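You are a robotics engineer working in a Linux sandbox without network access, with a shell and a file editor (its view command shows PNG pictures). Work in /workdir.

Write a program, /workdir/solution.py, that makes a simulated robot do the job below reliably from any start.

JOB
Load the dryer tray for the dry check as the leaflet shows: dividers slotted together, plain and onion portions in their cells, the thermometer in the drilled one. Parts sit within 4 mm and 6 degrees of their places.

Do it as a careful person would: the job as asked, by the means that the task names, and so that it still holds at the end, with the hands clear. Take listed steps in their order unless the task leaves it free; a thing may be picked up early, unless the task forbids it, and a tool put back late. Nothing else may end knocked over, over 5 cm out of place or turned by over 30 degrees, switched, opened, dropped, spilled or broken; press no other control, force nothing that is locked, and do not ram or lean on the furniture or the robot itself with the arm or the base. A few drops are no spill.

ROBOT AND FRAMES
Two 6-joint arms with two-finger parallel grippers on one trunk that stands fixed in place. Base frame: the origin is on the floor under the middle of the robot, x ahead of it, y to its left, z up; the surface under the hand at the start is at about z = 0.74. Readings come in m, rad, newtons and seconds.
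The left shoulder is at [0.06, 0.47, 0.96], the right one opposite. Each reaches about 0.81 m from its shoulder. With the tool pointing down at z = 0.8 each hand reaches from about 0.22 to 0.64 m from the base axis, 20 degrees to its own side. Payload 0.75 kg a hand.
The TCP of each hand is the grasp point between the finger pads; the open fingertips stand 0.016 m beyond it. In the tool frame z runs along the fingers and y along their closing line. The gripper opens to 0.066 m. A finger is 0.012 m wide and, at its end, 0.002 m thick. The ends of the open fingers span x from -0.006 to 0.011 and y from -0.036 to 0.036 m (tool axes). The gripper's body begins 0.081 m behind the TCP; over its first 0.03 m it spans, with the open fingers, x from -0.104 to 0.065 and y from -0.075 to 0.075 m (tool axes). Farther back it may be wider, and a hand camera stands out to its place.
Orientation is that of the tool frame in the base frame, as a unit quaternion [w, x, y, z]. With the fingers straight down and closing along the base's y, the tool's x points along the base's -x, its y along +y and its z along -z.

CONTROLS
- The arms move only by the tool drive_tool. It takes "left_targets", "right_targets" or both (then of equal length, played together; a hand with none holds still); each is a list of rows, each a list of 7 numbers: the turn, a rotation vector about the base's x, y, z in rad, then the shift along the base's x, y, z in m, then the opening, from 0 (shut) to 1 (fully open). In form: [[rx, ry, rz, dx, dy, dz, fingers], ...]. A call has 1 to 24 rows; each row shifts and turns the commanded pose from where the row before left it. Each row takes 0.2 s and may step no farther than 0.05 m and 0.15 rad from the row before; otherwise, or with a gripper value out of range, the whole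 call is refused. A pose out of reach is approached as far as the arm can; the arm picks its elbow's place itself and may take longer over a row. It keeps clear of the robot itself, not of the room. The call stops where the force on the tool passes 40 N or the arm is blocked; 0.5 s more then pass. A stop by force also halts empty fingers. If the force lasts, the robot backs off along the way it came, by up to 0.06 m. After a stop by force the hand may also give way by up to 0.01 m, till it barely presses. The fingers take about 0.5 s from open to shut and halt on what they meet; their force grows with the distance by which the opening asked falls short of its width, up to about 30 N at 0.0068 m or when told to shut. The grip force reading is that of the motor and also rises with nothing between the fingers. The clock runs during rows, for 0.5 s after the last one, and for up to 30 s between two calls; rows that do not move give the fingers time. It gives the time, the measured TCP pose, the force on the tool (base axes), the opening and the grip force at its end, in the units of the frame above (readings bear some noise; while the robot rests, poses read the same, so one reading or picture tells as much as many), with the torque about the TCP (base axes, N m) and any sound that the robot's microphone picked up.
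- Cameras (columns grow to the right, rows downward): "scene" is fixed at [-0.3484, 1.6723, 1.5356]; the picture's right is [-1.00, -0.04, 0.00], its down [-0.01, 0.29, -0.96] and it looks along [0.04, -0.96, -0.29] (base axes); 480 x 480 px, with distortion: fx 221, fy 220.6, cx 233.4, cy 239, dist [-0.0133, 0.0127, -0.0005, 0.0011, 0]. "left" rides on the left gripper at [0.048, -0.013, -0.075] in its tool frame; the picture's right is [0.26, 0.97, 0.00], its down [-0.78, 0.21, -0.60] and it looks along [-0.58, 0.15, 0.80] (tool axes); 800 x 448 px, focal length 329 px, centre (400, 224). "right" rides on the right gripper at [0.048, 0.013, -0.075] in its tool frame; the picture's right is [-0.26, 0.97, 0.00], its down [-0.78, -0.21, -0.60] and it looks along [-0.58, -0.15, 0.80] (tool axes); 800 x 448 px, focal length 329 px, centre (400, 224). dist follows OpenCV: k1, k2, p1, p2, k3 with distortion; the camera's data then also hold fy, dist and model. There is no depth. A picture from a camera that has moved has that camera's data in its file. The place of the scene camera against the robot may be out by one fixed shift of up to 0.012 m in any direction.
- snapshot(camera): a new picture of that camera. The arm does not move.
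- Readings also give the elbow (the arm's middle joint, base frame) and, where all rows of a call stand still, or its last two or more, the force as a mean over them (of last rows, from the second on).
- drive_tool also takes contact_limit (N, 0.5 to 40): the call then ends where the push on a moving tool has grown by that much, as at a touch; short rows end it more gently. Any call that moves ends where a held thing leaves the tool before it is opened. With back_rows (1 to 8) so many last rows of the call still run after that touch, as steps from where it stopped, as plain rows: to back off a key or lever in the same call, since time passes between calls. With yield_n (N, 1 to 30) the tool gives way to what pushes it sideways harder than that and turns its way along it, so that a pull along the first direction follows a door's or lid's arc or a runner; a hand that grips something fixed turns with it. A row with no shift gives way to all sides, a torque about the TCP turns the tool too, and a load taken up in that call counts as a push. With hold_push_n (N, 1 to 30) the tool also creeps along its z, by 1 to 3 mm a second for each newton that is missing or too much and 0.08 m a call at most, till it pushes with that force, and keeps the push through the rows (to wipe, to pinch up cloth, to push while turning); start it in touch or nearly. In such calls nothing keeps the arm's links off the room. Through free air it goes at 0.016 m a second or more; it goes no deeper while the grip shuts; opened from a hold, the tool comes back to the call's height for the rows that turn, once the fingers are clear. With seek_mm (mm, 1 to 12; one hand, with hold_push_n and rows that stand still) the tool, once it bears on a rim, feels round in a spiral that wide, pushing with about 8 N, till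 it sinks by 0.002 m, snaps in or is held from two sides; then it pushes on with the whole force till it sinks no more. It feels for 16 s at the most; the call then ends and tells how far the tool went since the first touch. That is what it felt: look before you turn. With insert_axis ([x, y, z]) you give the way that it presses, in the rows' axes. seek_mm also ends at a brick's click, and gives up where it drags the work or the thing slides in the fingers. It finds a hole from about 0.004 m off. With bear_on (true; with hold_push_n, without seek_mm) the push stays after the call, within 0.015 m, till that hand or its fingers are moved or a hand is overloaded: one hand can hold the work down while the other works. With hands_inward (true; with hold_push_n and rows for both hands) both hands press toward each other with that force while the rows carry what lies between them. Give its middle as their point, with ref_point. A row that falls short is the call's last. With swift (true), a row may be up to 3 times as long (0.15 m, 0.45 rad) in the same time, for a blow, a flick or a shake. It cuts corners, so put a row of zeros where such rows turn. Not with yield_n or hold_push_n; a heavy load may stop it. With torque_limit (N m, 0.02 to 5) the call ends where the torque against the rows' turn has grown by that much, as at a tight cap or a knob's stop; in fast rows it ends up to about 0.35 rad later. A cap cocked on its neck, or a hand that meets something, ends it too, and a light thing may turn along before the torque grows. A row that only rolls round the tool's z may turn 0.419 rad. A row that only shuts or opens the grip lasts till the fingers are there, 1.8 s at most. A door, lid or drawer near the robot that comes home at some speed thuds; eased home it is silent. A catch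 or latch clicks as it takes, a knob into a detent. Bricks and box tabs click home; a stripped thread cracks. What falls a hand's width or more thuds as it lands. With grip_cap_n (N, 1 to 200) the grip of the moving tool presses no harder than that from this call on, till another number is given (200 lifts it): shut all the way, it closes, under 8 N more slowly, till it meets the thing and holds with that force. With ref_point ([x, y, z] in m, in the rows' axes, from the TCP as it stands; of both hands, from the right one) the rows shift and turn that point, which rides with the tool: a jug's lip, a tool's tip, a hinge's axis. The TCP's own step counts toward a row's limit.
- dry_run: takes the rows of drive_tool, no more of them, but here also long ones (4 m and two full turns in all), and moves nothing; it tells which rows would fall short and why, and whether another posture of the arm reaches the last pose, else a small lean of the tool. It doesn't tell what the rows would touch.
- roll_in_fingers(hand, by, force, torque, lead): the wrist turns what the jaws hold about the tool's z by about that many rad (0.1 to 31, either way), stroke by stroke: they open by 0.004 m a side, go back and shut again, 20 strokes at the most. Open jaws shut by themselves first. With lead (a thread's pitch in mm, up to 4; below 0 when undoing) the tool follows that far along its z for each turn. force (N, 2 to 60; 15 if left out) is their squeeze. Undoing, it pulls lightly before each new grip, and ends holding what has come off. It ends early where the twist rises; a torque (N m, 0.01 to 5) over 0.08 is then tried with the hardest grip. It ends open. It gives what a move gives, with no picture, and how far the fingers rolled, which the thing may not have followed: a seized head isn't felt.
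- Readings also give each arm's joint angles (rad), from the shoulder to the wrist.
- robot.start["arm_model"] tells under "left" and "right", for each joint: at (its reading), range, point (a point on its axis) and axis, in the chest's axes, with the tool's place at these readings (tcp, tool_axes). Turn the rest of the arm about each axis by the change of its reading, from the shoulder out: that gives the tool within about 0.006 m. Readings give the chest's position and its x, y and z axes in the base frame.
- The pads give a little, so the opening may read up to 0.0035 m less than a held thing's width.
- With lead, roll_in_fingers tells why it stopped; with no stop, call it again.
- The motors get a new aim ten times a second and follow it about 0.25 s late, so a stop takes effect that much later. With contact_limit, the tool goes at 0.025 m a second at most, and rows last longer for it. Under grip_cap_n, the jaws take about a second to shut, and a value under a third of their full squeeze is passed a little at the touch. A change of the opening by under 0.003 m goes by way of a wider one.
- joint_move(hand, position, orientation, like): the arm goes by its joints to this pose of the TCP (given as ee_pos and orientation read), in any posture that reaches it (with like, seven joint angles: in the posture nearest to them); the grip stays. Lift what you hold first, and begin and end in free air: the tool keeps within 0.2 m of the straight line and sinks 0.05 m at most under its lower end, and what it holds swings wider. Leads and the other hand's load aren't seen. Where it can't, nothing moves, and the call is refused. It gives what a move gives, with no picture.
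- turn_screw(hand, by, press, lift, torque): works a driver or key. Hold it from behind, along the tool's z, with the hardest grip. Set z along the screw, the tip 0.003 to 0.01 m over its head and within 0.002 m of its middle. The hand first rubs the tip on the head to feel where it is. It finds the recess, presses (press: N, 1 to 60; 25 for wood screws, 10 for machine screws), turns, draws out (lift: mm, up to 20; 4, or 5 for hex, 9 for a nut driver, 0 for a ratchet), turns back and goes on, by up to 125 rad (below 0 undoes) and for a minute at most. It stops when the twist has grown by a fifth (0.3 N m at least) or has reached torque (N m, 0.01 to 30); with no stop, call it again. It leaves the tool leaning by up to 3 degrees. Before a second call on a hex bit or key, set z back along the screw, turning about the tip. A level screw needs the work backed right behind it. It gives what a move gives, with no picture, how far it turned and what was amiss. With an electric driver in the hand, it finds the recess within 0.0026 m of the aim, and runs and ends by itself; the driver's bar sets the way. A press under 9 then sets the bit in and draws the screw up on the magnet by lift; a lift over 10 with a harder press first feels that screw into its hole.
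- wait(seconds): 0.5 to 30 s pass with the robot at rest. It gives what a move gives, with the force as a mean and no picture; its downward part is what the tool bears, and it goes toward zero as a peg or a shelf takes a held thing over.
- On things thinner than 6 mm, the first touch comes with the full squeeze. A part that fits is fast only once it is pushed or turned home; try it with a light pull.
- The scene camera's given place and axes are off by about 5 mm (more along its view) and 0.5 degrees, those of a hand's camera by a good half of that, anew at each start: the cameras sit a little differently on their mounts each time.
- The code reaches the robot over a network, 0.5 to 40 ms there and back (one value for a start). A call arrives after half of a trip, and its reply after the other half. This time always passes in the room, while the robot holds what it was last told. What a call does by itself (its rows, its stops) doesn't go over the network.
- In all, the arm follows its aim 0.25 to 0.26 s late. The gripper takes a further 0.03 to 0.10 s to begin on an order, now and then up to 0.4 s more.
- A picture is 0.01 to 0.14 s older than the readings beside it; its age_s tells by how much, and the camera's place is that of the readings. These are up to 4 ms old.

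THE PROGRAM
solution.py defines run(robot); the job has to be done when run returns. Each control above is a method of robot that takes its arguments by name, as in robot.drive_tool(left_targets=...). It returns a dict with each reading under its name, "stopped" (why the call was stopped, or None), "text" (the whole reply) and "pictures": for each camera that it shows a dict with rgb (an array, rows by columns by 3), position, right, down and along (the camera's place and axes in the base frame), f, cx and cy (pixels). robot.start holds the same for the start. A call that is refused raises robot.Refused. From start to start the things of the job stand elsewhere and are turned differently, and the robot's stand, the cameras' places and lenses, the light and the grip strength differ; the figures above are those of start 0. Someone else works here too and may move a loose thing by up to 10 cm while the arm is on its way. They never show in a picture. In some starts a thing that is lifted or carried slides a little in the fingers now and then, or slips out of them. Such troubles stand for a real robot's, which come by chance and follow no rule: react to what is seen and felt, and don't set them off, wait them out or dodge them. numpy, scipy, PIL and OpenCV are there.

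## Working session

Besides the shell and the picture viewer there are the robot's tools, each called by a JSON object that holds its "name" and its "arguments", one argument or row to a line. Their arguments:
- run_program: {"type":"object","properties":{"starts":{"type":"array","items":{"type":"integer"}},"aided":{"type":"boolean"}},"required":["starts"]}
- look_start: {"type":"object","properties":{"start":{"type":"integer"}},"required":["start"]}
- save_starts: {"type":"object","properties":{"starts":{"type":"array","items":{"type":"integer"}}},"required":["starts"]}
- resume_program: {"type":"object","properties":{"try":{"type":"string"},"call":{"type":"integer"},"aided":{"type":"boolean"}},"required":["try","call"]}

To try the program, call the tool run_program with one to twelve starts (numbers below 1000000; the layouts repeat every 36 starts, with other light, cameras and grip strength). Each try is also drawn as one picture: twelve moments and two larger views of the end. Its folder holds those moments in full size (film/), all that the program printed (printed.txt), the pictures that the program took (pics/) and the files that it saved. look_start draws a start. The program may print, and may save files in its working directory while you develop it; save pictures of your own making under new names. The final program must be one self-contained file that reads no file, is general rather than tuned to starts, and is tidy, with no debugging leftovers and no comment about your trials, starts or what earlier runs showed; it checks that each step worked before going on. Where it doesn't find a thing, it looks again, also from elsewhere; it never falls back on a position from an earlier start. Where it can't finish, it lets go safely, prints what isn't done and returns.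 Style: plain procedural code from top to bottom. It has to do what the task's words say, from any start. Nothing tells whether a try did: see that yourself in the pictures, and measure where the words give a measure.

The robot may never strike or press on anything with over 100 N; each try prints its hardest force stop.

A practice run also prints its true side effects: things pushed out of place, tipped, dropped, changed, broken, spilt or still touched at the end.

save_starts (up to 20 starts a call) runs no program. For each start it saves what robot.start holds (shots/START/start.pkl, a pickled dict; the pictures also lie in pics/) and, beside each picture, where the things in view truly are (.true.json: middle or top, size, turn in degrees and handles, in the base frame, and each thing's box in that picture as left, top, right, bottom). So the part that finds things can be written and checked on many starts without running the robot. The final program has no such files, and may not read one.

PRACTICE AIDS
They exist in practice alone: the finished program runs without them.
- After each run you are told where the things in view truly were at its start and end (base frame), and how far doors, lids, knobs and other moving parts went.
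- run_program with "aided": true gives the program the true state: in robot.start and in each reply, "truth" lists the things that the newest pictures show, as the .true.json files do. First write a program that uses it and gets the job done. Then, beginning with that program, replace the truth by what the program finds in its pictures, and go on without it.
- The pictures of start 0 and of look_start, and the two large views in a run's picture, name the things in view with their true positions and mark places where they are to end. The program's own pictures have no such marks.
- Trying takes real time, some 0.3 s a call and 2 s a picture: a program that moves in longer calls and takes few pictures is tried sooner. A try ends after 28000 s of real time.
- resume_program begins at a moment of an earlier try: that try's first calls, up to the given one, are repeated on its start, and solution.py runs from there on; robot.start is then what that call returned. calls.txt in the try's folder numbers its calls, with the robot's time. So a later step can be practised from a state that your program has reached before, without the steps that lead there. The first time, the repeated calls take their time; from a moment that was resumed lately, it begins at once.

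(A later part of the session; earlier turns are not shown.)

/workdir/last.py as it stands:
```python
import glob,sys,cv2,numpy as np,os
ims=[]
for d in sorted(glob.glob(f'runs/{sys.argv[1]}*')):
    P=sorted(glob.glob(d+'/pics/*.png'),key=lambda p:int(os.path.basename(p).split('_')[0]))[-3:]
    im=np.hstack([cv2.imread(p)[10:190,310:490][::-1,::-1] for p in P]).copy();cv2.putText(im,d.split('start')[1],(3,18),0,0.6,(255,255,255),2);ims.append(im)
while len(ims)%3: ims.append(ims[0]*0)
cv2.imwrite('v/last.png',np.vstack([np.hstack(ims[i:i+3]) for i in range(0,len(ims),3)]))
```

View /workdir/v/last.png

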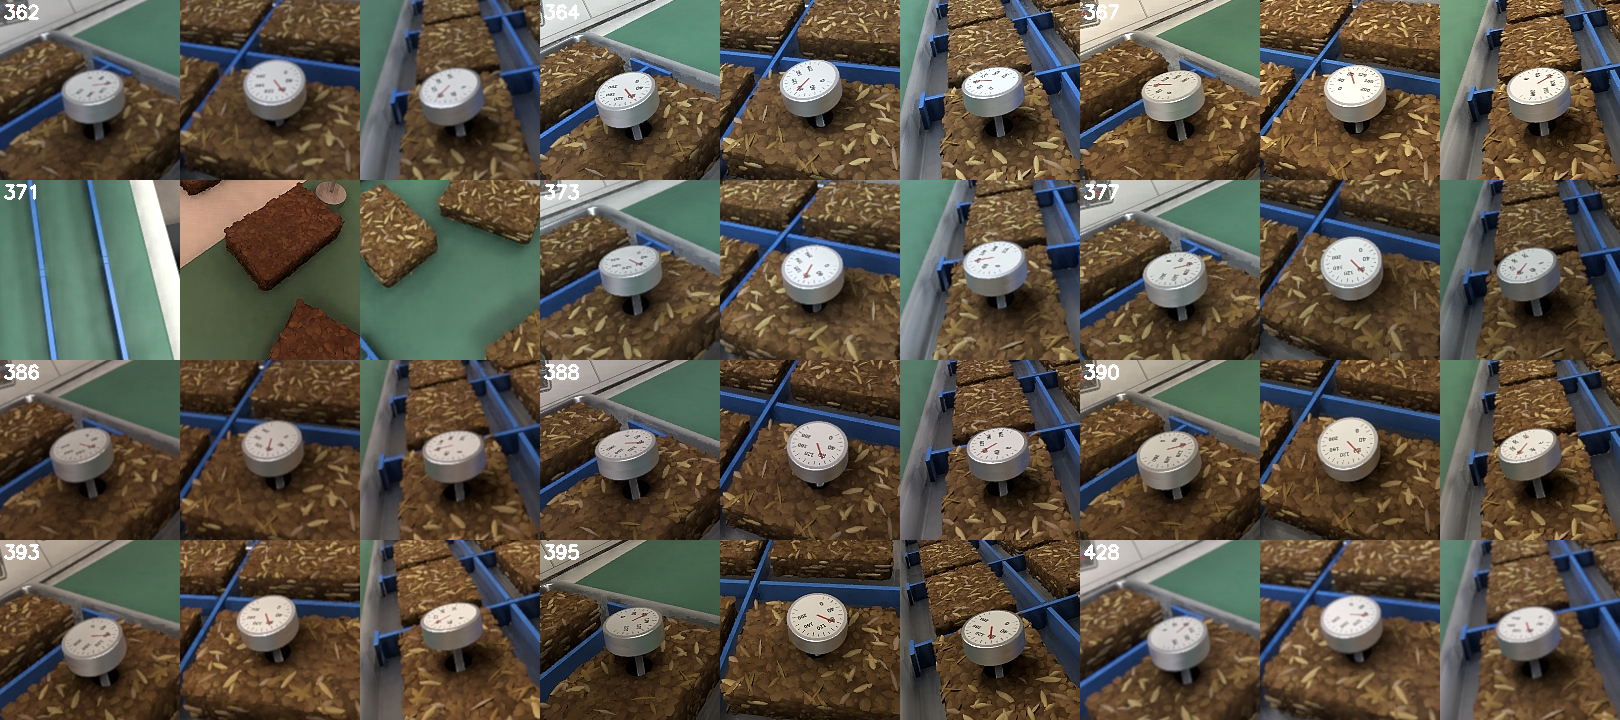

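{"name": "run_program", "arguments": {
  "starts": [371,720,726,729,734,735,738,739,742,743,745,751]
}}

```text
start 371: the program ran to its end; ended at 1199 s after 804 calls; force stops 0; side effects: none; picture: runs/059_start371/film.png
truly, at the start (base frame, m): dryer tray middle [0.579, -0.03, 0.758], turned -90.0 degrees; long divider middle [0.431, -0.03, 0.756], turned -90.0 degrees; cross divider middle [0.329, 0.051, 0.756], turned 97.0 degrees; cross divider middle [0.348, -0.145, 0.756], turned -90.0 degrees; cross divider middle [0.387, 0.085, 0.756], turned -90.0 degrees; cross divider middle [0.388, -0.145, 0.756], turned -90.0 degrees; plain beef portion middle [0.395, 0.294, 0.759], turned -163.0 degrees; plain beef portion middle [0.477, 0.507, 0.751], turned 179.0 degrees; plain beef portion middle [0.725, 0.317, 0.755], turned -114.0 degrees; plain beef portion middle [0.465, 0.383, 0.759], turned 177.0 degrees; onion beef portion middle [0.453, -0.434, 0.759], turned 17.0 degrees; onion beef portion middle [0.433, -0.545, 0.751], turned 4.0 degrees; onion beef portion middle [0.506, -0.345, 0.759], turned -5.0 degrees; onion beef portion middle [0.557, -0.55, 0.751], turned 40.0 degrees; onion beef portion middle [0.608, -0.386, 0.759], turned -93.0 degrees; drilled onion portion middle [0.339, -0.363, 0.759], turned -105.0 degrees
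truly, at the end (base frame, m): dryer tray middle [0.579, -0.03, 0.758], turned -90.0 degrees; long divider middle [0.578, -0.03, 0.759], turned -90.0 degrees; cross divider middle [0.578, 0.02, 0.759], turned -179.0 degrees; cross divider middle [0.578, 0.117, 0.759], turned 1.0 degrees; cross divider middle [0.578, -0.079, 0.759], turned -180.0 degrees; cross divider middle [0.578, -0.177, 0.759], turned 0.0 degrees; plain beef portion middle [0.628, 0.067, 0.762], turned -90.0 degrees; plain beef portion middle [0.534, 0.067, 0.762], turned 90.0 degrees; plain beef portion middle [0.533, 0.165, 0.762], turned 90.0 degrees; plain beef portion middle [0.627, 0.166, 0.762], turned 90.0 degrees; onion beef portion middle [0.532, -0.129, 0.762], turned -90.0 degrees; onion beef portion middle [0.625, -0.227, 0.762], turned 90.0 degrees; onion beef portion middle [0.625, -0.128, 0.762], turned -90.0 degrees; onion beef portion middle [0.533, -0.03, 0.762], turned 89.0 degrees; onion beef portion middle [0.626, -0.03, 0.762], turned -91.0 degrees; drilled onion portion middle [0.532, -0.227, 0.762], turned -90.0 degrees
The tray is loaded.

start 720: the program ran to its end; ended at 2673 s after 1828 calls; force stops 0; side effects: none; picture: runs/059_start720/film.png
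truly, at the start (base frame, m): dryer tray middle [0.579, -0.03, 0.758], turned -90.0 degrees; long divider middle [0.431, -0.03, 0.756], turned -90.0 degrees; cross divider middle [0.348, 0.085, 0.756], turned -90.0 degrees; cross divider middle [0.348, -0.145, 0.756], turned -90.0 degrees; cross divider middle [0.388, 0.085, 0.756], turned -90.0 degrees; cross divider middle [0.388, -0.145, 0.756], turned -90.0 degrees; plain beef portion middle [0.431, 0.34, 0.759], turned 91.0 degrees; plain beef portion middle [0.417, 0.454, 0.756], turned 38.0 degrees; plain beef portion middle [0.539, 0.327, 0.759], turned -87.0 degrees; plain beef portion middle [0.582, 0.453, 0.756], turned -125.0 degrees; onion beef portion middle [0.386, -0.345, 0.759], turned 3.0 degrees; onion beef portion middle [0.351, -0.501, 0.756], turned -161.0 degrees; onion beef portion middle [0.506, -0.345, 0.759], turned -5.0 degrees; onion beef portion middle [0.508, -0.525, 0.751], turned -159.0 degrees; onion beef portion middle [0.626, -0.345, 0.759], turned 3.0 degrees; drilled onion portion middle [0.643, -0.489, 0.758], turned -15.0 degrees
truly, at the end (base frame, m): dryer tray middle [0.579, -0.032, 0.758], turned -90.0 degrees; long divider middle [0.58, -0.031, 0.759], turned -90.0 degrees; cross divider middle [0.579, -0.178, 0.759], turned 179.0 degrees; cross divider middle [0.58, 0.018, 0.759], turned 1.0 degrees; cross divider middle [0.58, 0.116, 0.759], turned 0.0 degrees; cross divider middle [0.58, -0.081, 0.759], turned 180.0 degrees; plain beef portion middle [0.627, 0.164, 0.762], turned 89.0 degrees; plain beef portion middle [0.533, 0.164, 0.762], turned 89.0 degrees; plain beef portion middle [0.534, 0.066, 0.762], turned -90.0 degrees; plain beef portion middle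 [0.627, 0.065, 0.762], turned 90.0 degrees; onion beef portion middle [0.532, -0.129, 0.762], turned 89.0 degrees; onion beef portion middle [0.624, -0.228, 0.762], turned -90.0 degrees; onion beef portion middle [0.625, -0.13, 0.762], turned -90.0 degrees; onion beef portion middle [0.533, -0.031, 0.762], turned -90.0 degrees; onion beef portion middle [0.627, -0.031, 0.762], turned 89.0 degrees; drilled onion portion middle [0.529, -0.229, 0.762], turned 90.0 degrees
Trouble: the cross is not where it was
The tray is loaded.

start 726: the program ran to its end; ended at 2021 s after 1356 calls; force stops 0; side effects: none; picture: runs/059_start726/film.png
truly, at the start (base frame, m): dryer tray middle [0.629, 0.07, 0.758], turned -90.0 degrees; long divider middle [0.481, 0.07, 0.756], turned -90.0 degrees; cross divider middle [0.398, 0.185, 0.756], turned -90.0 degrees; cross divider middle [0.398, -0.045, 0.756], turned -90.0 degrees; cross divider middle [0.437, 0.185, 0.756], turned -90.0 degrees; cross divider middle [0.437, -0.045, 0.756], turned -90.0 degrees; plain beef portion middle [0.548, 0.573, 0.751], turned -177.0 degrees; plain beef portion middle [0.397, 0.449, 0.759], turned 177.0 degrees; plain beef portion middle [0.581, 0.385, 0.759], turned -2.0 degrees; plain beef portion middle [0.581, 0.475, 0.759], turned 5.0 degrees; onion beef portion middle [0.436, -0.245, 0.759], turned 3.0 degrees; onion beef portion middle [0.43, -0.454, 0.751], turned -107.0 degrees; onion beef portion middle [0.556, -0.245, 0.759], turned -5.0 degrees; onion beef portion middle [0.554, -0.428, 0.751], turned -148.0 degrees; onion beef portion middle [0.708, -0.25, 0.759], turned 170.0 degrees; drilled onion portion middle [0.676, -0.335, 0.759], turned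 -2.0 degrees
truly, at the end (base frame, m): dryer tray middle [0.63, 0.072, 0.758], turned -90.0 degrees; long divider middle [0.629, 0.072, 0.759], turned -90.0 degrees; cross divider middle [0.63, 0.22, 0.759], turned -179.0 degrees; cross divider middle [0.629, -0.076, 0.759], turned 180.0 degrees; cross divider middle [0.629, 0.121, 0.759], turned 0.0 degrees; cross divider middle [0.63, 0.023, 0.759], turned 0.0 degrees; plain beef portion middle [0.676, 0.27, 0.762], turned -89.0 degrees; plain beef portion middle [0.583, 0.268, 0.762], turned -90.0 degrees; plain beef portion middle [0.584, 0.171, 0.762], turned 90.0 degrees; plain beef portion middle [0.676, 0.17, 0.762], turned 90.0 degrees; onion beef portion middle [0.676, -0.025, 0.762], turned 90.0 degrees; onion beef portion middle [0.582, -0.027, 0.762], turned -90.0 degrees; onion beef portion middle [0.583, 0.073, 0.762], turned 90.0 degrees; onion beef portion middle [0.677, -0.126, 0.762], turned 90.0 degrees; onion beef portion middle [0.677, 0.073, 0.762], turned -90.0 degrees; drilled onion portion middle [0.581, -0.127, 0.762], turned 91.0 degrees
The tray is loaded.

start 729: the program ran to its end; ended at 1138 s after 764 calls; force stops 0; side effects: none; picture: runs/059_start729/film.png
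truly, at the start (base frame, m): dryer tray middle [0.529, 0.12, 0.758], turned -90.0 degrees; long divider middle [0.381, 0.12, 0.756], turned -90.0 degrees; cross divider middle [0.298, 0.235, 0.756], turned -90.0 degrees; cross divider middle [0.287, 0.037, 0.756], turned -99.0 degrees; cross divider middle [0.338, 0.235, 0.756], turned -90.0 degrees; cross divider middle [0.338, 0.005, 0.756], turned -90.0 degrees; plain beef portion middle [0.306, 0.422, 0.759], turned -99.0 degrees; plain beef portion middle [0.359, 0.614, 0.755], turned 47.0 degrees; plain beef portion middle [0.462, 0.441, 0.759], turned -169.0 degrees; plain beef portion middle [0.527, 0.582, 0.757], turned 136.0 degrees; onion beef portion middle [0.336, -0.195, 0.759], turned 3.0 degrees; onion beef portion middle [0.301, -0.32, 0.759], turned -99.0 degrees; onion beef portion middle [0.46, -0.371, 0.751], turned -171.0 degrees; onion beef portion middle [0.446, -0.255, 0.759], turned -82.0 degrees; onion beef portion middle [0.604, -0.194, 0.759], turned -7.0 degrees; drilled onion portion middle [0.582, -0.339, 0.757], turned 12.0 degrees
truly, at the end (base frame, m): dryer tray middle [0.528, 0.12, 0.758], turned -90.0 degrees; long divider middle [0.528, 0.12, 0.759], turned -90.0 degrees; cross divider middle [0.529, 0.268, 0.759], turned 180.0 degrees; cross divider middle [0.527, -0.027, 0.759], turned 180.0 degrees; cross divider middle [0.528, 0.169, 0.759], turned -179.0 degrees; cross divider middle [0.529, 0.071, 0.759], turned 0.0 degrees; plain beef portion middle [0.484, 0.318, 0.762], turned -90.0 degrees; plain beef portion middle [0.576, 0.316, 0.762], turned -90.0 degrees; plain beef portion middle [0.483, 0.219, 0.762], turned 90.0 degrees; plain beef portion middle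 [0.576, 0.218, 0.762], turned 90.0 degrees; onion beef portion middle [0.575, 0.023, 0.762], turned 90.0 degrees; onion beef portion middle [0.573, -0.075, 0.762], turned -91.0 degrees; onion beef portion middle [0.482, 0.023, 0.762], turned -91.0 degrees; onion beef portion middle [0.575, 0.121, 0.762], turned -90.0 degrees; onion beef portion middle [0.481, 0.12, 0.762], turned 89.0 degrees; drilled onion portion middle [0.478, -0.078, 0.762], turned -91.0 degrees
The tray is loaded.

start 734: the program ran to its end; ended at 1993 s after 1354 calls; force stops 0; side effects: none; picture: runs/059_start734/film.png
truly, at the start (base frame, m): dryer tray middle [0.629, 0.12, 0.758], turned -90.0 degrees; long divider middle [0.481, 0.12, 0.756], turned -90.0 degrees; cross divider middle [0.355, 0.142, 0.748], turned -90.0 degrees; cross divider middle [0.398, 0.005, 0.756], turned -90.0 degrees; cross divider middle [0.438, 0.235, 0.756], turned -90.0 degrees; cross divider middle [0.438, 0.005, 0.756], turned -90.0 degrees; plain beef portion middle [0.456, 0.436, 0.759], turned 3.0 degrees; plain beef portion middle [0.409, 0.572, 0.759], turned -94.0 degrees; plain beef portion middle [0.581, 0.435, 0.759], turned -2.0 degrees; plain beef portion middle [0.595, 0.539, 0.759], turned 57.0 degrees; onion beef portion middle [0.436, -0.195, 0.759], turned 3.0 degrees; onion beef portion middle [0.425, -0.319, 0.759], turned 10.0 degrees; onion beef portion middle [0.556, -0.195, 0.759], turned -5.0 degrees; onion beef portion middle [0.628, -0.415, 0.751], turned 4.0 degrees; onion beef portion middle [0.676, -0.195, 0.759], turned 3.0 degrees; drilled onion portion middle [0.689, -0.308, 0.759], turned 134.0 degrees
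truly, at the end (base frame, m): dryer tray middle [0.628, 0.121, 0.758], turned -90.0 degrees; long divider middle [0.627, 0.121, 0.759], turned -90.0 degrees; cross divider middle [0.628, 0.268, 0.759], turned -180.0 degrees; cross divider middle [0.627, -0.026, 0.759], turned 178.0 degrees; cross divider middle [0.628, 0.17, 0.759], turned 0.0 degrees; cross divider middle [0.626, 0.071, 0.759], turned 0.0 degrees; plain beef portion middle [0.674, 0.318, 0.762], turned -90.0 degrees; plain beef portion middle [0.583, 0.318, 0.762], turned -90.0 degrees; plain beef portion middle [0.581, 0.219, 0.762], turned 90.0 degrees; plain beef portion middle [0.676, 0.221, 0.762], turned -90.0 degrees; onion beef portion middle [0.58, 0.023, 0.762], turned 90.0 degrees; onion beef portion middle [0.673, -0.075, 0.762], turned 89.0 degrees; onion beef portion middle [0.581, 0.119, 0.762], turned 91.0 degrees; onion beef portion middle [0.674, 0.024, 0.762], turned 90.0 degrees; onion beef portion middle [0.676, 0.119, 0.762], turned 90.0 degrees; drilled onion portion middle [0.581, -0.077, 0.762], turned 90.0 degrees
Trouble: the portion has swung too far in the fingers
Trouble: the portion is not where it was
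The tray is loaded.

start 735: the program ran to its end; ended at 1182 s after 785 calls; force stops 0; side effects: none; picture: runs/059_start735/film.png
truly, at the start (base frame, m): dryer tray middle [0.628, 0.07, 0.758], turned -90.0 degrees; long divider middle [0.48, 0.07, 0.756], turned -90.0 degrees; cross divider middle [0.397, 0.185, 0.756], turned -90.0 degrees; cross divider middle [0.398, -0.045, 0.756], turned -90.0 degrees; cross divider middle [0.437, 0.185, 0.756], turned -90.0 degrees; cross divider middle [0.438, -0.045, 0.756], turned -90.0 degrees; plain beef portion middle [0.5, 0.432, 0.759], turned 97.0 degrees; plain beef portion middle [0.505, 0.593, 0.751], turned 135.0 degrees; plain beef portion middle [0.594, 0.401, 0.759], turned 177.0 degrees; plain beef portion middle [0.775, 0.469, 0.755], turned -54.0 degrees; onion beef portion middle [0.436, -0.245, 0.759], turned 3.0 degrees; onion beef portion middle [0.485, -0.445, 0.751], turned 30.0 degrees; onion beef portion middle [0.556, -0.245, 0.759], turned -5.0 degrees; onion beef portion middle [0.556, -0.335, 0.759], turned 2.0 degrees; onion beef portion middle [0.695, -0.337, 0.759], turned -88.0 degrees; drilled onion portion middle [0.618, -0.448, 0.751], turned -24.0 degrees
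truly, at the end (base frame, m): dryer tray middle [0.629, 0.071, 0.758], turned -90.0 degrees; long divider middle [0.628, 0.072, 0.759], turned -90.0 degrees; cross divider middle [0.628, 0.219, 0.759], turned 180.0 degrees; cross divider middle [0.628, -0.076, 0.759], turned -179.0 degrees; cross divider middle [0.628, 0.122, 0.759], turned 2.0 degrees; cross divider middle [0.628, 0.022, 0.759], turned 0.0 degrees; plain beef portion middle [0.676, 0.268, 0.762], turned 90.0 degrees; plain beef portion middle [0.58, 0.17, 0.762], turned 90.0 degrees; plain beef portion middle [0.675, 0.17, 0.762], turned -89.0 degrees; plain beef portion middle [0.582, 0.269, 0.762], turned -90.0 degrees; onion beef portion middle [0.582, -0.026, 0.762], turned -90.0 degrees; onion beef portion middle [0.677, 0.072, 0.762], turned 89.0 degrees; onion beef portion middle [0.582, 0.073, 0.762], turned 90.0 degrees; onion beef portion middle [0.675, -0.026, 0.762], turned 90.0 degrees; onion beef portion middle [0.676, -0.125, 0.762], turned -90.0 degrees; drilled onion portion middle [0.581, -0.126, 0.762], turned -91.0 degrees
The tray is loaded.

start 738: the program ran to its end; ended at 1353 s after 946 calls; force stops 0; side effects: none; picture: runs/059_start738/film.png
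truly, at the start (base frame, m): dryer tray middle [0.579, 0.07, 0.758], turned -90.0 degrees; long divider middle [0.43, 0.07, 0.756], turned -90.0 degrees; cross divider middle [0.348, 0.185, 0.756], turned -90.0 degrees; cross divider middle [0.348, -0.045, 0.756], turned -90.0 degrees; cross divider middle [0.388, 0.185, 0.756], turned -90.0 degrees; cross divider middle [0.388, -0.045, 0.756], turned -90.0 degrees; plain beef portion middle [0.381, 0.403, 0.759], turned -149.0 degrees; plain beef portion middle [0.369, 0.54, 0.756], turned -142.0 degrees; plain beef portion middle [0.53, 0.385, 0.759], turned -2.0 degrees; plain beef portion middle [0.532, 0.515, 0.759], turned 85.0 degrees; onion beef portion middle [0.343, -0.226, 0.759], turned 55.0 degrees; onion beef portion middle [0.367, -0.355, 0.759], turned -56.0 degrees; onion beef portion middle [0.53, -0.443, 0.751], turned -176.0 degrees; onion beef portion middle [0.528, -0.304, 0.759], turned -102.0 degrees; onion beef portion middle [0.626, -0.245, 0.759], turned 3.0 degrees; drilled onion portion middle [0.626, -0.335, 0.759], turned -2.0 degrees
truly, at the end (base frame, m): dryer tray middle [0.579, 0.069, 0.758], turned -90.0 degrees; long divider middle [0.577, 0.071, 0.759], turned -90.0 degrees; cross divider middle [0.578, 0.218, 0.759], turned 180.0 degrees; cross divider middle [0.576, -0.077, 0.759], turned 179.0 degrees; cross divider middle [0.577, 0.021, 0.759], turned 0.0 degrees; cross divider middle [0.578, 0.12, 0.759], turned -1.0 degrees; plain beef portion middle [0.625, 0.265, 0.762], turned 90.0 degrees; plain beef portion middle [0.533, 0.266, 0.762], turned 90.0 degrees; plain beef portion middle [0.533, 0.169, 0.762], turned -91.0 degrees; plain beef portion middle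 [0.625, 0.168, 0.762], turned 90.0 degrees; onion beef portion middle [0.625, -0.126, 0.762], turned -91.0 degrees; onion beef portion middle [0.533, -0.03, 0.762], turned -90.0 degrees; onion beef portion middle [0.531, 0.07, 0.762], turned -91.0 degrees; onion beef portion middle [0.626, -0.03, 0.762], turned -90.0 degrees; onion beef portion middle [0.627, 0.069, 0.762], turned 90.0 degrees; drilled onion portion middle [0.53, -0.129, 0.762], turned -91.0 degrees
Trouble: the cross is not where it was
The tray is loaded.

start 739: the program ran to its end; ended at 1068 s after 743 calls; force stops 0; side effects: none; picture: runs/059_start739/film.png
truly, at the start (base frame, m): dryer tray middle [0.529, 0.02, 0.758], turned -90.0 degrees; long divider middle [0.38, 0.02, 0.756], turned -90.0 degrees; cross divider middle [0.298, -0.095, 0.756], turned -90.0 degrees; cross divider middle [0.338, 0.135, 0.756], turned -90.0 degrees; cross divider middle [0.338, -0.095, 0.756], turned -90.0 degrees; plain beef portion middle [0.305, 0.353, 0.759], turned 146.0 degrees; plain beef portion middle [0.309, 0.48, 0.758], turned 51.0 degrees; plain beef portion middle [0.467, 0.373, 0.759], turned 23.0 degrees; plain beef portion middle [0.472, 0.536, 0.751], turned -31.0 degrees; onion beef portion middle [0.336, -0.295, 0.759], turned 3.0 degrees; onion beef portion middle [0.311, -0.418, 0.759], turned -71.0 degrees; onion beef portion middle [0.456, -0.295, 0.759], turned -5.0 degrees; onion beef portion middle [0.448, -0.47, 0.755], turned 48.0 degrees; onion beef portion middle [0.576, -0.295, 0.759], turned 3.0 degrees; drilled onion portion middle [0.573, -0.419, 0.759], turned 3.0 degrees; green board middle [0.453, 0.02, 0.744], turned -90.0 degrees
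truly, at the end (base frame, m): dryer tray middle [0.529, 0.021, 0.758], turned -90.0 degrees; long divider middle [0.528, 0.021, 0.759], turned -90.0 degrees; cross divider middle [0.528, 0.169, 0.759], turned -180.0 degrees; cross divider middle [0.528, -0.126, 0.759], turned 0.0 degrees; cross divider middle [0.528, 0.071, 0.759], turned 1.0 degrees; cross divider middle [0.528, -0.028, 0.759], turned -180.0 degrees; plain beef portion middle [0.481, 0.218, 0.762], turned -90.0 degrees; plain beef portion middle [0.574, 0.217, 0.762], turned 91.0 degrees; plain beef portion middle [0.482, 0.118, 0.762], turned 90.0 degrees; plain beef portion middle [0.577, 0.118, 0.762], turned -89.0 degrees; onion beef portion middle [0.484, -0.076, 0.762], turned -90.0 degrees; onion beef portion middle [0.576, -0.174, 0.762], turned -90.0 degrees; onion beef portion middle [0.482, 0.02, 0.762], turned 90.0 degrees; onion beef portion middle [0.576, -0.078, 0.762], turned 91.0 degrees; onion beef portion middle [0.575, 0.022, 0.762], turned 91.0 degrees; drilled onion portion middle [0.483, -0.176, 0.762], turned 90.0 degrees
The tray is loaded.

start 742: the program ran to its end; ended at 1168 s after 800 calls; force stops 0; side effects: none; picture: runs/059_start742/film.png
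truly, at the start (base frame, m): dryer tray middle [0.528, 0.07, 0.758], turned -90.0 degrees; long divider middle [0.38, 0.07, 0.756], turned -90.0 degrees; cross divider middle [0.282, 0.168, 0.756], turned 83.0 degrees; cross divider middle [0.272, -0.073, 0.756], turned -84.0 degrees; cross divider middle [0.337, 0.185, 0.756], turned -90.0 degrees; cross divider middle [0.338, -0.045, 0.756], turned -90.0 degrees; plain beef portion middle [0.355, 0.385, 0.759], turned 4.0 degrees; plain beef portion middle [0.412, 0.519, 0.759], turned 48.0 degrees; plain beef portion middle [0.48, 0.385, 0.759], turned -2.0 degrees; plain beef portion middle [0.673, 0.413, 0.756], turned 10.0 degrees; onion beef portion middle [0.348, -0.271, 0.759], turned -88.0 degrees; onion beef portion middle [0.36, -0.418, 0.755], turned -75.0 degrees; onion beef portion middle [0.456, -0.245, 0.759], turned -5.0 degrees; onion beef portion middle [0.463, -0.394, 0.757], turned -137.0 degrees; onion beef portion middle [0.576, -0.245, 0.759], turned 3.0 degrees; drilled onion portion middle [0.576, -0.335, 0.759], turned -2.0 degrees
truly, at the end (base frame, m): dryer tray middle [0.528, 0.072, 0.758], turned -90.0 degrees; long divider middle [0.528, 0.072, 0.759], turned -90.0 degrees; cross divider middle [0.528, 0.219, 0.759], turned 0.0 degrees; cross divider middle [0.527, -0.075, 0.759], turned 0.0 degrees; cross divider middle [0.527, 0.121, 0.759], turned 0.0 degrees; cross divider middle [0.528, 0.023, 0.759], turned 0.0 degrees; plain beef portion middle [0.482, 0.268, 0.762], turned 90.0 degrees; plain beef portion middle [0.575, 0.269, 0.762], turned 90.0 degrees; plain beef portion middle [0.481, 0.169, 0.762], turned 91.0 degrees; plain beef portion middle [0.575, 0.17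, 0.762], turned -90.0 degrees; onion beef portion middle [0.575, -0.123, 0.762], turned -90.0 degrees; onion beef portion middle [0.482, -0.025, 0.762], turned -91.0 degrees; onion beef portion middle [0.483, 0.072, 0.762], turned 90.0 degrees; onion beef portion middle [0.574, -0.026, 0.762], turned -90.0 degrees; onion beef portion middle [0.574, 0.071, 0.762], turned 90.0 degrees; drilled onion portion middle [0.48, -0.124, 0.762], turned 91.0 degrees
Trouble: the portion is not where it was
The tray is loaded.

start 743: the program ran to its end; ended at 1276 s after 835 calls; force stops 0; side effects: none; picture: runs/059_start743/film.png
truly, at the start (base frame, m): dryer tray middle [0.579, -0.03, 0.758], turned -90.0 degrees; long divider middle [0.43, -0.03, 0.756], turned -90.0 degrees; cross divider middle [0.348, 0.085, 0.756], turned -90.0 degrees; cross divider middle [0.348, -0.145, 0.756], turned -90.0 degrees; cross divider middle [0.388, 0.085, 0.756], turned -90.0 degrees; cross divider middle [0.388, -0.145, 0.756], turned -90.0 degrees; plain beef portion middle [0.352, 0.321, 0.759], turned 142.0 degrees; plain beef portion middle [0.447, 0.491, 0.751], turned 166.0 degrees; plain beef portion middle [0.531, 0.285, 0.759], turned -2.0 degrees; plain beef portion middle [0.574, 0.449, 0.755], turned 10.0 degrees; onion beef portion middle [0.386, -0.345, 0.759], turned 3.0 degrees; onion beef portion middle [0.386, -0.435, 0.759], turned -4.0 degrees; onion beef portion middle [0.506, -0.345, 0.759], turned -5.0 degrees; onion beef portion middle [0.506, -0.435, 0.759], turned 2.0 degrees; onion beef portion middle [0.622, -0.454, 0.759], turned -105.0 degrees; drilled onion portion middle [0.389, -0.509, 0.751], turned 1.0 degrees
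truly, at the end (base frame, m): dryer tray middle [0.578, -0.03, 0.758], turned -90.0 degrees; long divider middle [0.577, -0.029, 0.759], turned -90.0 degrees; cross divider middle [0.577, 0.02, 0.759], turned 1.0 degrees; cross divider middle [0.577, 0.118, 0.759], turned 1.0 degrees; cross divider middle [0.577, -0.078, 0.759], turned 180.0 degrees; cross divider middle [0.577, -0.176, 0.759], turned 0.0 degrees; plain beef portion middle [0.531, 0.165, 0.762], turned -90.0 degrees; plain beef portion middle [0.625, 0.167, 0.762], turned -90.0 degrees; plain beef portion middle [0.53, 0.068, 0.762], turned 90.0 degrees; plain beef portion middle [0.626, 0.068, 0.762], turned -90.0 degrees; onion beef portion middle [0.531, -0.128, 0.762], turned 90.0 degrees; onion beef portion middle [0.626, -0.226, 0.762], turned 90.0 degrees; onion beef portion middle [0.531, -0.028, 0.762], turned -90.0 degrees; onion beef portion middle [0.625, -0.128, 0.762], turned 90.0 degrees; onion beef portion middle [0.623, -0.029, 0.762], turned -90.0 degrees; drilled onion portion middle [0.528, -0.227, 0.762], turned 92.0 degrees
The tray is loaded.

start 745: the program ran to its end; ended at 1427 s after 962 calls; force stops 0; side effects: none; picture: runs/059_start745/film.png
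truly, at the start (base frame, m): dryer tray middle [0.529, -0.03, 0.758], turned -90.0 degrees; long divider middle [0.381, -0.03, 0.756], turned -90.0 degrees; cross divider middle [0.297, 0.085, 0.756], turned -90.0 degrees; cross divider middle [0.338, 0.085, 0.756], turned -90.0 degrees; cross divider middle [0.338, -0.145, 0.756], turned -90.0 degrees; plain beef portion middle [0.356, 0.285, 0.759], turned 4.0 degrees; plain beef portion middle [0.488, 0.285, 0.759], turned -14.0 degrees; plain beef portion middle [0.623, 0.412, 0.759], turned -158.0 degrees; plain beef portion middle [0.48, 0.399, 0.759], turned -4.0 degrees; onion beef portion middle [0.336, -0.345, 0.759], turned 3.0 degrees; onion beef portion middle [0.336, -0.435, 0.759], turned -4.0 degrees; onion beef portion middle [0.447, -0.426, 0.759], turned 88.0 degrees; onion beef portion middle [0.333, -0.538, 0.751], turned 10.0 degrees; onion beef portion middle [0.514, -0.564, 0.751], turned -3.0 degrees; drilled onion portion middle [0.592, -0.396, 0.759], turned 145.0 degrees; button thermometer middle [0.397, 0.435, 0.764], turned 169.0 degrees
truly, at the end (base frame, m): dryer tray middle [0.527, -0.029, 0.758], turned -90.0 degrees; long divider middle [0.526, -0.03, 0.759], turned -90.0 degrees; cross divider middle [0.527, 0.118, 0.759], turned -180.0 degrees; cross divider middle [0.525, -0.177, 0.759], turned 180.0 degrees; cross divider middle [0.526, 0.02, 0.759], turned 0.0 degrees; cross divider middle [0.526, -0.079, 0.759], turned -180.0 degrees; plain beef portion middle [0.481, 0.168, 0.762], turned 90.0 degrees; plain beef portion middle [0.482, 0.071, 0.762], turned 90.0 degrees; plain beef portion middle [0.574, 0.07, 0.762], turned 90.0 degrees; plain beef portion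 middle [0.574, 0.168, 0.762], turned 90.0 degrees; onion beef portion middle [0.48, -0.127, 0.762], turned 90.0 degrees; onion beef portion middle [0.573, -0.127, 0.762], turned 90.0 degrees; onion beef portion middle [0.481, -0.029, 0.762], turned 90.0 degrees; onion beef portion middle [0.574, -0.226, 0.762], turned 90.0 degrees; onion beef portion middle [0.575, -0.028, 0.762], turned 90.0 degrees; drilled onion portion middle [0.479, -0.226, 0.762], turned 89.0 degrees
Trouble: the cross is not where it was
The tray is loaded.

start 751: the program ran to its end; ended at 1012 s after 665 calls; force stops 0; side effects: none; picture: runs/059_start751/film.png
truly, at the start (base frame, m): dryer tray middle [0.528, 0.02, 0.758], turned -90.0 degrees; long divider middle [0.38, 0.02, 0.756], turned -90.0 degrees; cross divider middle [0.297, -0.095, 0.756], turned -90.0 degrees; cross divider middle [0.337, 0.135, 0.756], turned -90.0 degrees; cross divider middle [0.337, -0.095, 0.756], turned -90.0 degrees; plain beef portion middle [0.305, 0.323, 0.759], turned 73.0 degrees; plain beef portion middle [0.299, 0.479, 0.757], turned -1.0 degrees; plain beef portion middle [0.677, 0.413, 0.755], turned 5.0 degrees; plain beef portion middle [0.457, 0.513, 0.755], turned 40.0 degrees; onion beef portion middle [0.396, -0.504, 0.751], turned 24.0 degrees; onion beef portion middle [0.289, -0.452, 0.756], turned -80.0 degrees; onion beef portion middle [0.42, -0.342, 0.759], turned 24.0 degrees; onion beef portion middle [0.304, -0.277, 0.759], turned 111.0 degrees; onion beef portion middle [0.576, -0.295, 0.759], turned 3.0 degrees; drilled onion portion middle [0.6, -0.398, 0.759], turned 49.0 degrees; green board middle [0.453, 0.02, 0.744], turned -90.0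 degrees
truly, at the end (base frame, m): dryer tray middle [0.528, 0.019, 0.758], turned -90.0 degrees; long divider middle [0.528, 0.02, 0.759], turned -90.0 degrees; cross divider middle [0.528, 0.168, 0.759], turned 180.0 degrees; cross divider middle [0.527, -0.127, 0.759], turned 179.0 degrees; cross divider middle [0.528, 0.069, 0.759], turned -1.0 degrees; cross divider middle [0.527, -0.029, 0.759], turned 180.0 degrees; plain beef portion middle [0.576, 0.214, 0.762], turned 90.0 degrees; plain beef portion middle [0.482, 0.217, 0.762], turned -90.0 degrees; plain beef portion middle [0.574, 0.116, 0.762], turned -90.0 degrees; plain beef portion middle [0.482, 0.118, 0.762], turned 90.0 degrees; onion beef portion middle [0.574, -0.078, 0.762], turned 90.0 degrees; onion beef portion middle [0.573, -0.177, 0.762], turned -91.0 degrees; onion beef portion middle [0.481, 0.021, 0.762], turned 89.0 degrees; onion beef portion middle [0.48, -0.078, 0.762], turned -90.0 degrees; onion beef portion middle [0.576, 0.019, 0.762], turned 89.0 degrees; drilled onion portion middle [0.481, -0.176, 0.762], turned -90.0 degrees
The tray is loaded.
```

```bash
cd /workdir; cmp solution.py clean_v4.py && echo same; python last.py 059; ls runs/059_start720; ls *.py | tr '\n' ' '; echo; for s in 720 726 734; do cat runs/059_start$s/printed.txt; done; grep -i -h -o -E "thud[a-z ]*|left the [a-z ]*|slip[a-z ]*" runs/059_start*/calls.txt | sort | uniq -c; tail -3 runs/059_start720/calls.txt | cut -c1-300; grep -n -E "^(CELL|SLOT|CROSS|PLAIN|ONION|DRILL)[A-Z_]* *=" solution.py; sed -n '/^def run/,$p' solution.py
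```

```text
same
calls.txt
film
film.png
pics
printed.txt
solution.py
an1.py an2.py an3.py c14.py c54.py c67.py c87.py clean_v1.py clean_v2.py clean_v3.py clean_v4.py col1.py cr.py dr.py e1.py e2.py e3.py e4.py ed.py ends.py ev.py exp1.py exp2.py fg1.py fg2.py fg3.py fg4.py fin.py final.py fit1.py fit2.py fr1.py fr2.py fr3.py fr4.py fr5.py geo.py ie.py j1.py j2.py j3.py j4.py j5.py j6.py j7.py jl.py k2.py kin.py ks.py ks2.py ks3.py ks4.py last.py lf.py lg.py lib0.py lint.py mm.py mont.py o1.py o10.py o11.py o12.py o13.py o14.py o15.py o2.py o3.py o4.py o5.py o6.py o7.py o8.py o9.py off.py ov.py p1.py plot.py pm.py q1.py q2.py q3.py q4.py q5.py q6.py q7.py q8.py rp.py rs.py rs2.py s1.py s10.py s2.py s3.py s4.py s5.py s6.py s7.py s8.py s9.py sh1.py solution.py st1.py sv.py tab.py tab2.py tab3.py tl.py tt.py unused.py vis0.py wl.py 
Trouble: the cross is not where it was
The tray is loaded.
The tray is loaded.
Trouble: the portion has swung too far in the fingers
Trouble: the portion is not where it was
The tray is loaded.
1826 2665.5 s snapshot
1827 2670.5 s drive_tool
1828 2673.5 s drive_tool
700:CELL = 0.002
def run(robot):
    w = SimpleNamespace(robot=robot, arms={hand: new_arm(hand, robot.start) for hand in HANDS}, things=[], home=None,
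                        subject=None, surveys=0, returns=0, troubled=False, finished=False)
    troubles = []
    for _ in range(MOST_STEPS):
        try:
            work(w)
        except (Trouble, robot.Refused, ValueError) as trouble:
            print("Trouble:", trouble)
            w.troubled = True
            troubles.append(str(trouble))
        if w.finished or len(troubles) >= MOST_TROUBLES or max(map(troubles.count, troubles), default=0) >= MOST_ALIKE:
            break
    try:
        withdraw(w)
        if not w.finished and w.home is not None and tray_astray(w):
            return_tray(w)
        park_others(w, [])
        go_to(w, {hand: shift(y=-0.28 * arm.side, z=0.04) @ parking(arm) for hand, arm in w.arms.items()})
    except (Trouble, robot.Refused) as trouble:
        print("The hands are not parked:", trouble)
    print("The tray is loaded." if w.finished else "Not done: " + "; ".join(left_undone(w)) + ".")
```

View /workdir/v/last.png

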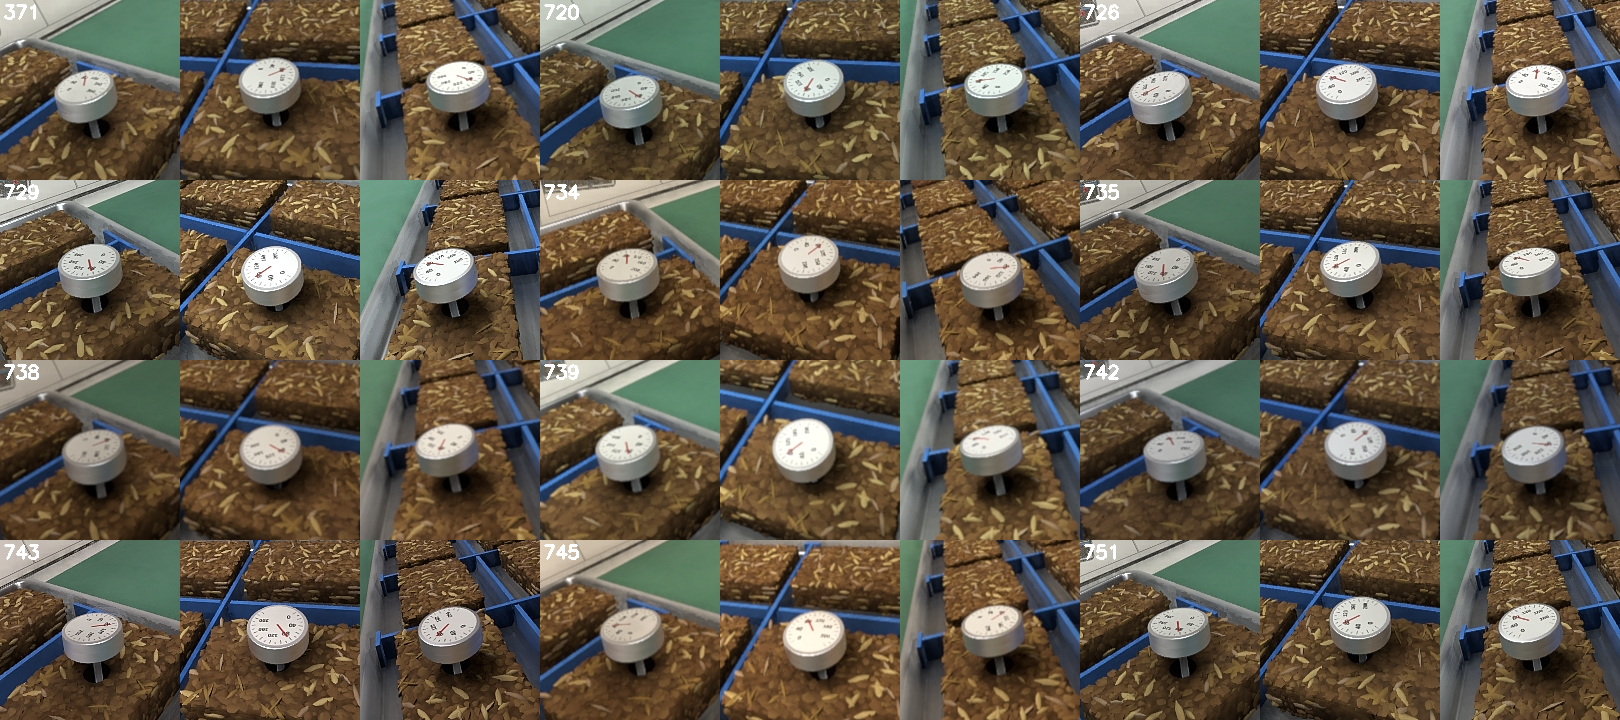

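View /workdir/runs/059_start720/film.png

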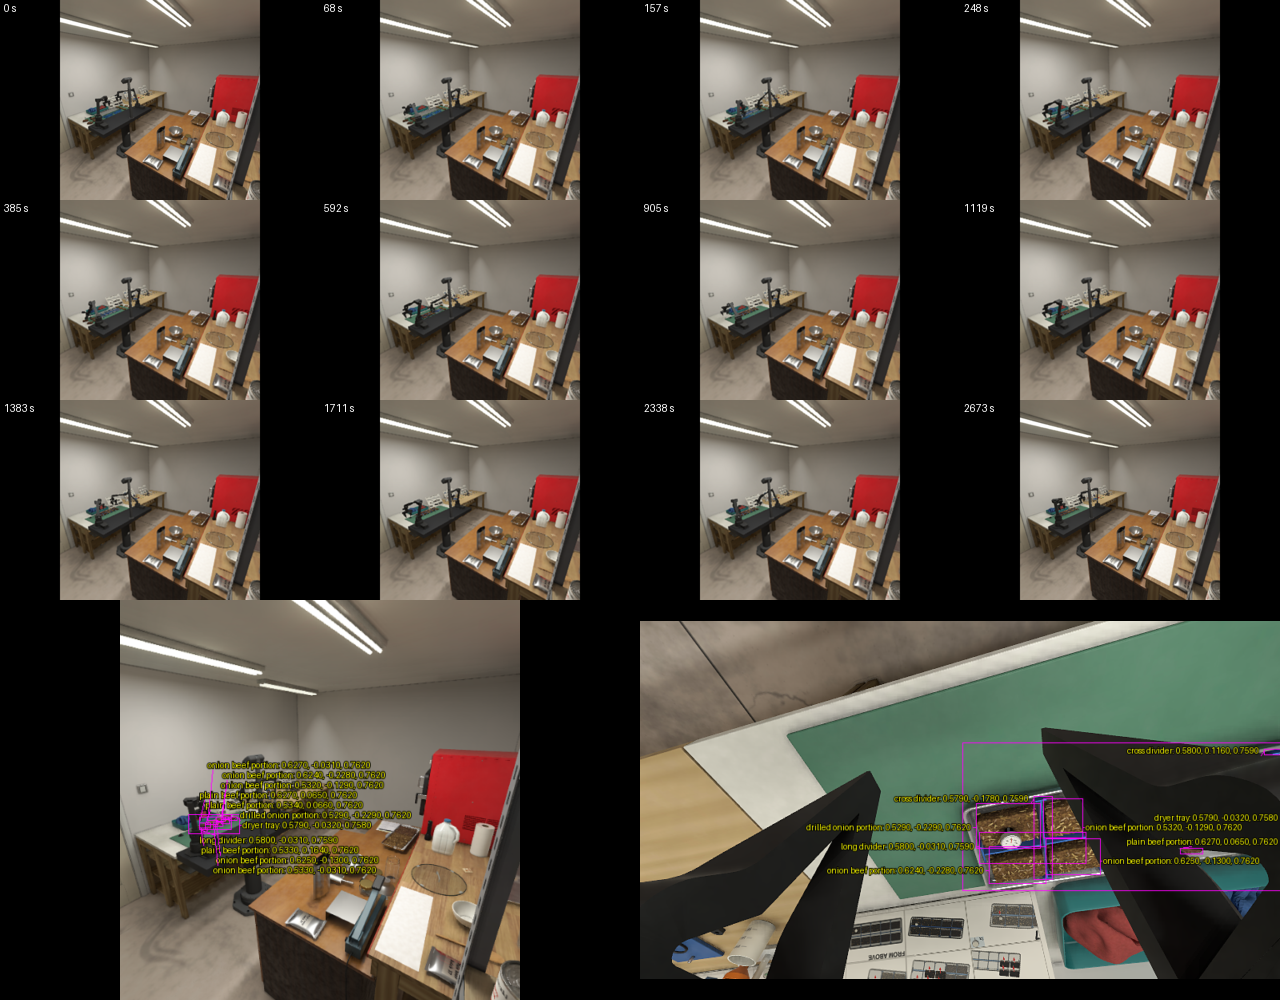

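```bash
cd /workdir; grep -n -E "0\.04[5-9]|0\.098|0\.19[67]" src/c_things.py src/k_job.py | head; grep -n -i -E "lean|tilt" src/k_job.py | head -20; python - <<'E'
import numpy as np
D={371:((579,-30),[(628,67),(534,67),(533,165),(627,166),(532,-129),(625,-227),(625,-128),(533,-30),(626,-30),(532,-227)]),
720:((579,-32),[(627,164),(533,164),(534,66),(627,65),(532,-129),(624,-228),(625,-130),(533,-31),(627,-31),(529,-229)]),
726:((630,72),[(676,270),(583,268),(584,171),(676,170),(676,-25),(582,-27),(583,73),(677,-126),(677,73),(581,-127)]),
729:((528,120),[(484,318),(576,316),(483,219),(576,218),(575,23),(573,-75),(482,23),(575,121),(481,120),(478,-78)]),
734:((628,121),[(674,318),(583,318),(581,219),(676,221),(580,23),(673,-75),(581,119),(674,24),(676,119),(581,-77)]),
735:((629,71),[(676,268),(580,170),(675,170),(582,269),(582,-26),(677,72),(582,73),(675,-26),(676,-125),(581,-126)]),
738:((579,69),[(625,265),(533,266),(533,169),(625,168),(625,-126),(533,-30),(531,70),(626,-30),(627,69),(530,-129)]),
739:((529,21),[(481,218),(574,217),(482,118),(577,118),(484,-76),(576,-174),(482,20),(576,-78),(575,22),(483,-176)]),
742:((528,72),[(482,268),(575,269),(481,169),(575,170),(575,-123),(482,-25),(483,72),(574,-26),(574,71),(480,-124)]),
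743:((578,-30),[(531,165),(625,167),(530,68),(626,68),(531,-128),(626,-226),(531,-28),(625,-128),(623,-29),(528,-227)]),
745:((527,-29),[(481,168),(482,71),(574,70),(574,168),(480,-127),(573,-127),(481,-29),(574,-226),(575,-28),(479,-226)]),
751:((528,19),[(576,214),(482,217),(574,116),(482,118),(574,-78),(573,-177),(481,21),(480,-78),(576,19),(481,-176)])}
for s,(t,P) in D.items():
    r=np.array(P)-t
    e=np.hypot(np.abs(r[:,0])-46.7,r[:,1]-98.3*np.round(r[:,1]/98.3))
    print(s,'others %.1f drilled %.1f'%(e[:-1].max(),e[-1]))
E
```

```text
src/c_things.py:4:PITCH, NOTCH = 0.0984, 0.005
src/c_things.py:30:TRAY_SOLIDS = ([block(0.5, 0.19, 0.003, z=-0.009)] + [block(0.52, 0.006, 0.02, y=y) for y in (-0.0985, 0.0985)]
src/c_things.py:38:    "portion": kind((0.09, 0.058, 0.022), [block(0.0803, 0.0484, 0.015, z=0.0005)], "brown", None, 0.0038,
src/c_things.py:50:                [(x, y, z) for x, z in ((0.015, -0.035), (0.027, -0.047), (0.03, -0.06), (0, -0.07))
src/k_job.py:5:    return [shift(column * PITCH, row * 0.0468, 0.0035) for column, row in spots]
17:HOLE_PLAY, HOLE_LEVER, MOST_LEAN = 0.0009, 0.0212, np.radians(5.1)
221:    """Whether the thermometer is fully down and leans little, going by its axis and by its dial's place."""
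223:    leans = np.arccos(min(thing.pose[2, 2], 1)), (np.linalg.norm(offset[:2]) - HOLE_PLAY) / HOLE_LEVER
224:    return offset[2] < SEATED + 0.002 and np.mean(leans) < MOST_LEAN
229:    lean = np.cross(plan.end[:3, 2], thing.pose[:3, 2])
230:    thing.pose = nudged(plan.end, np.r_[thing.pose[:3, 3] - plan.end[:3, 3], lean])
371 others 2.6 drilled 0.5
720 others 1.8 drilled 3.3
726 others 1.6 drilled 3.3
729 others 3.0 drilled 3.6
734 others 2.4 drilled 1.4
735 others 2.4 drilled 1.4
738 others 1.8 drilled 2.7
739 others 2.1 drilled 0.8
742 others 1.7 drilled 1.4
743 others 2.0 drilled 3.3
745 others 2.4 drilled 1.4
751 others 2.1 drilled 1.6
```

```bash
cd /workdir; grep -n -B8 -A4 "swung too far" solution.py; sed -n '/^def withdraw/,/^def /p' solution.py | head -30; python - <<'E'
import glob,cv2,numpy as np
P=sorted((int(f.split('/')[-1].split('_')[0]),f) for f in glob.glob('runs/059_start734/pics/*.png') if 'scene' not in f)
print(len(P)); S=[P[int(i)] for i in np.linspace(0,len(P)-1,120)]
T=[]
for n,f in S:
    im=np.ascontiguousarray(cv2.resize(cv2.imread(f)[::-1,::-1][20:420,150:650],(150,120),interpolation=cv2.INTER_AREA));cv2.putText(im,str(n),(2,12),0,.45,(0,255,255),1);T.append(im)
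cv2.imwrite('v/m734.png',np.vstack([np.hstack(T[i:i+12]) for i in range(0,120,12)]))
E
```

```text
1633-        raise Trouble(f"the {plan.thing.name} sits badly in the fingers")
1634-
1635-
1636-def check_room(w, plan, goal):
1637-    """See that the hands, as they now hold the thing, can still put it at the goal."""
1638-    around = obstacles(room_boxes(w, plan.thing))
1639-    for hand, tool in tools_for(plan, goal).items():
1640-        if joint_margin(w.arms[hand], tool) < -0.06 or clearance(around, place_of(tool, BODY_POINTS)) < 0:
1641:            raise Trouble(f"the {plan.thing.name} has swung too far in the fingers")
1642-
1643-
1644-def set_down(w, plan, base, place):
1645-    """Lower the held thing to a place in the base thing's frame, or just beside, till it sits; a portion whose end
def withdraw(w):
    """Let go of everything and raise the hands."""
    for thing in w.things:
        thing.pose, thing.hand = where(w, thing), None
    for hand, arm in w.arms.items():
        tool = tool_pose(arm)
        if arm.fingers < 1 or tool[2, 3] < CARRY_HEIGHT:
            set_fingers(w, [hand], arm.width + 0.016)
            line(w, {hand: shift(z=max(CARRY_HEIGHT + 0.01 - tool[2, 3], 0.02)) @ tool}, 0.016)
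            set_fingers(w, [hand], FULL_OPENING)


# ------------------------------------------------------------------ loading the tray

def cells(*spots):
509
```

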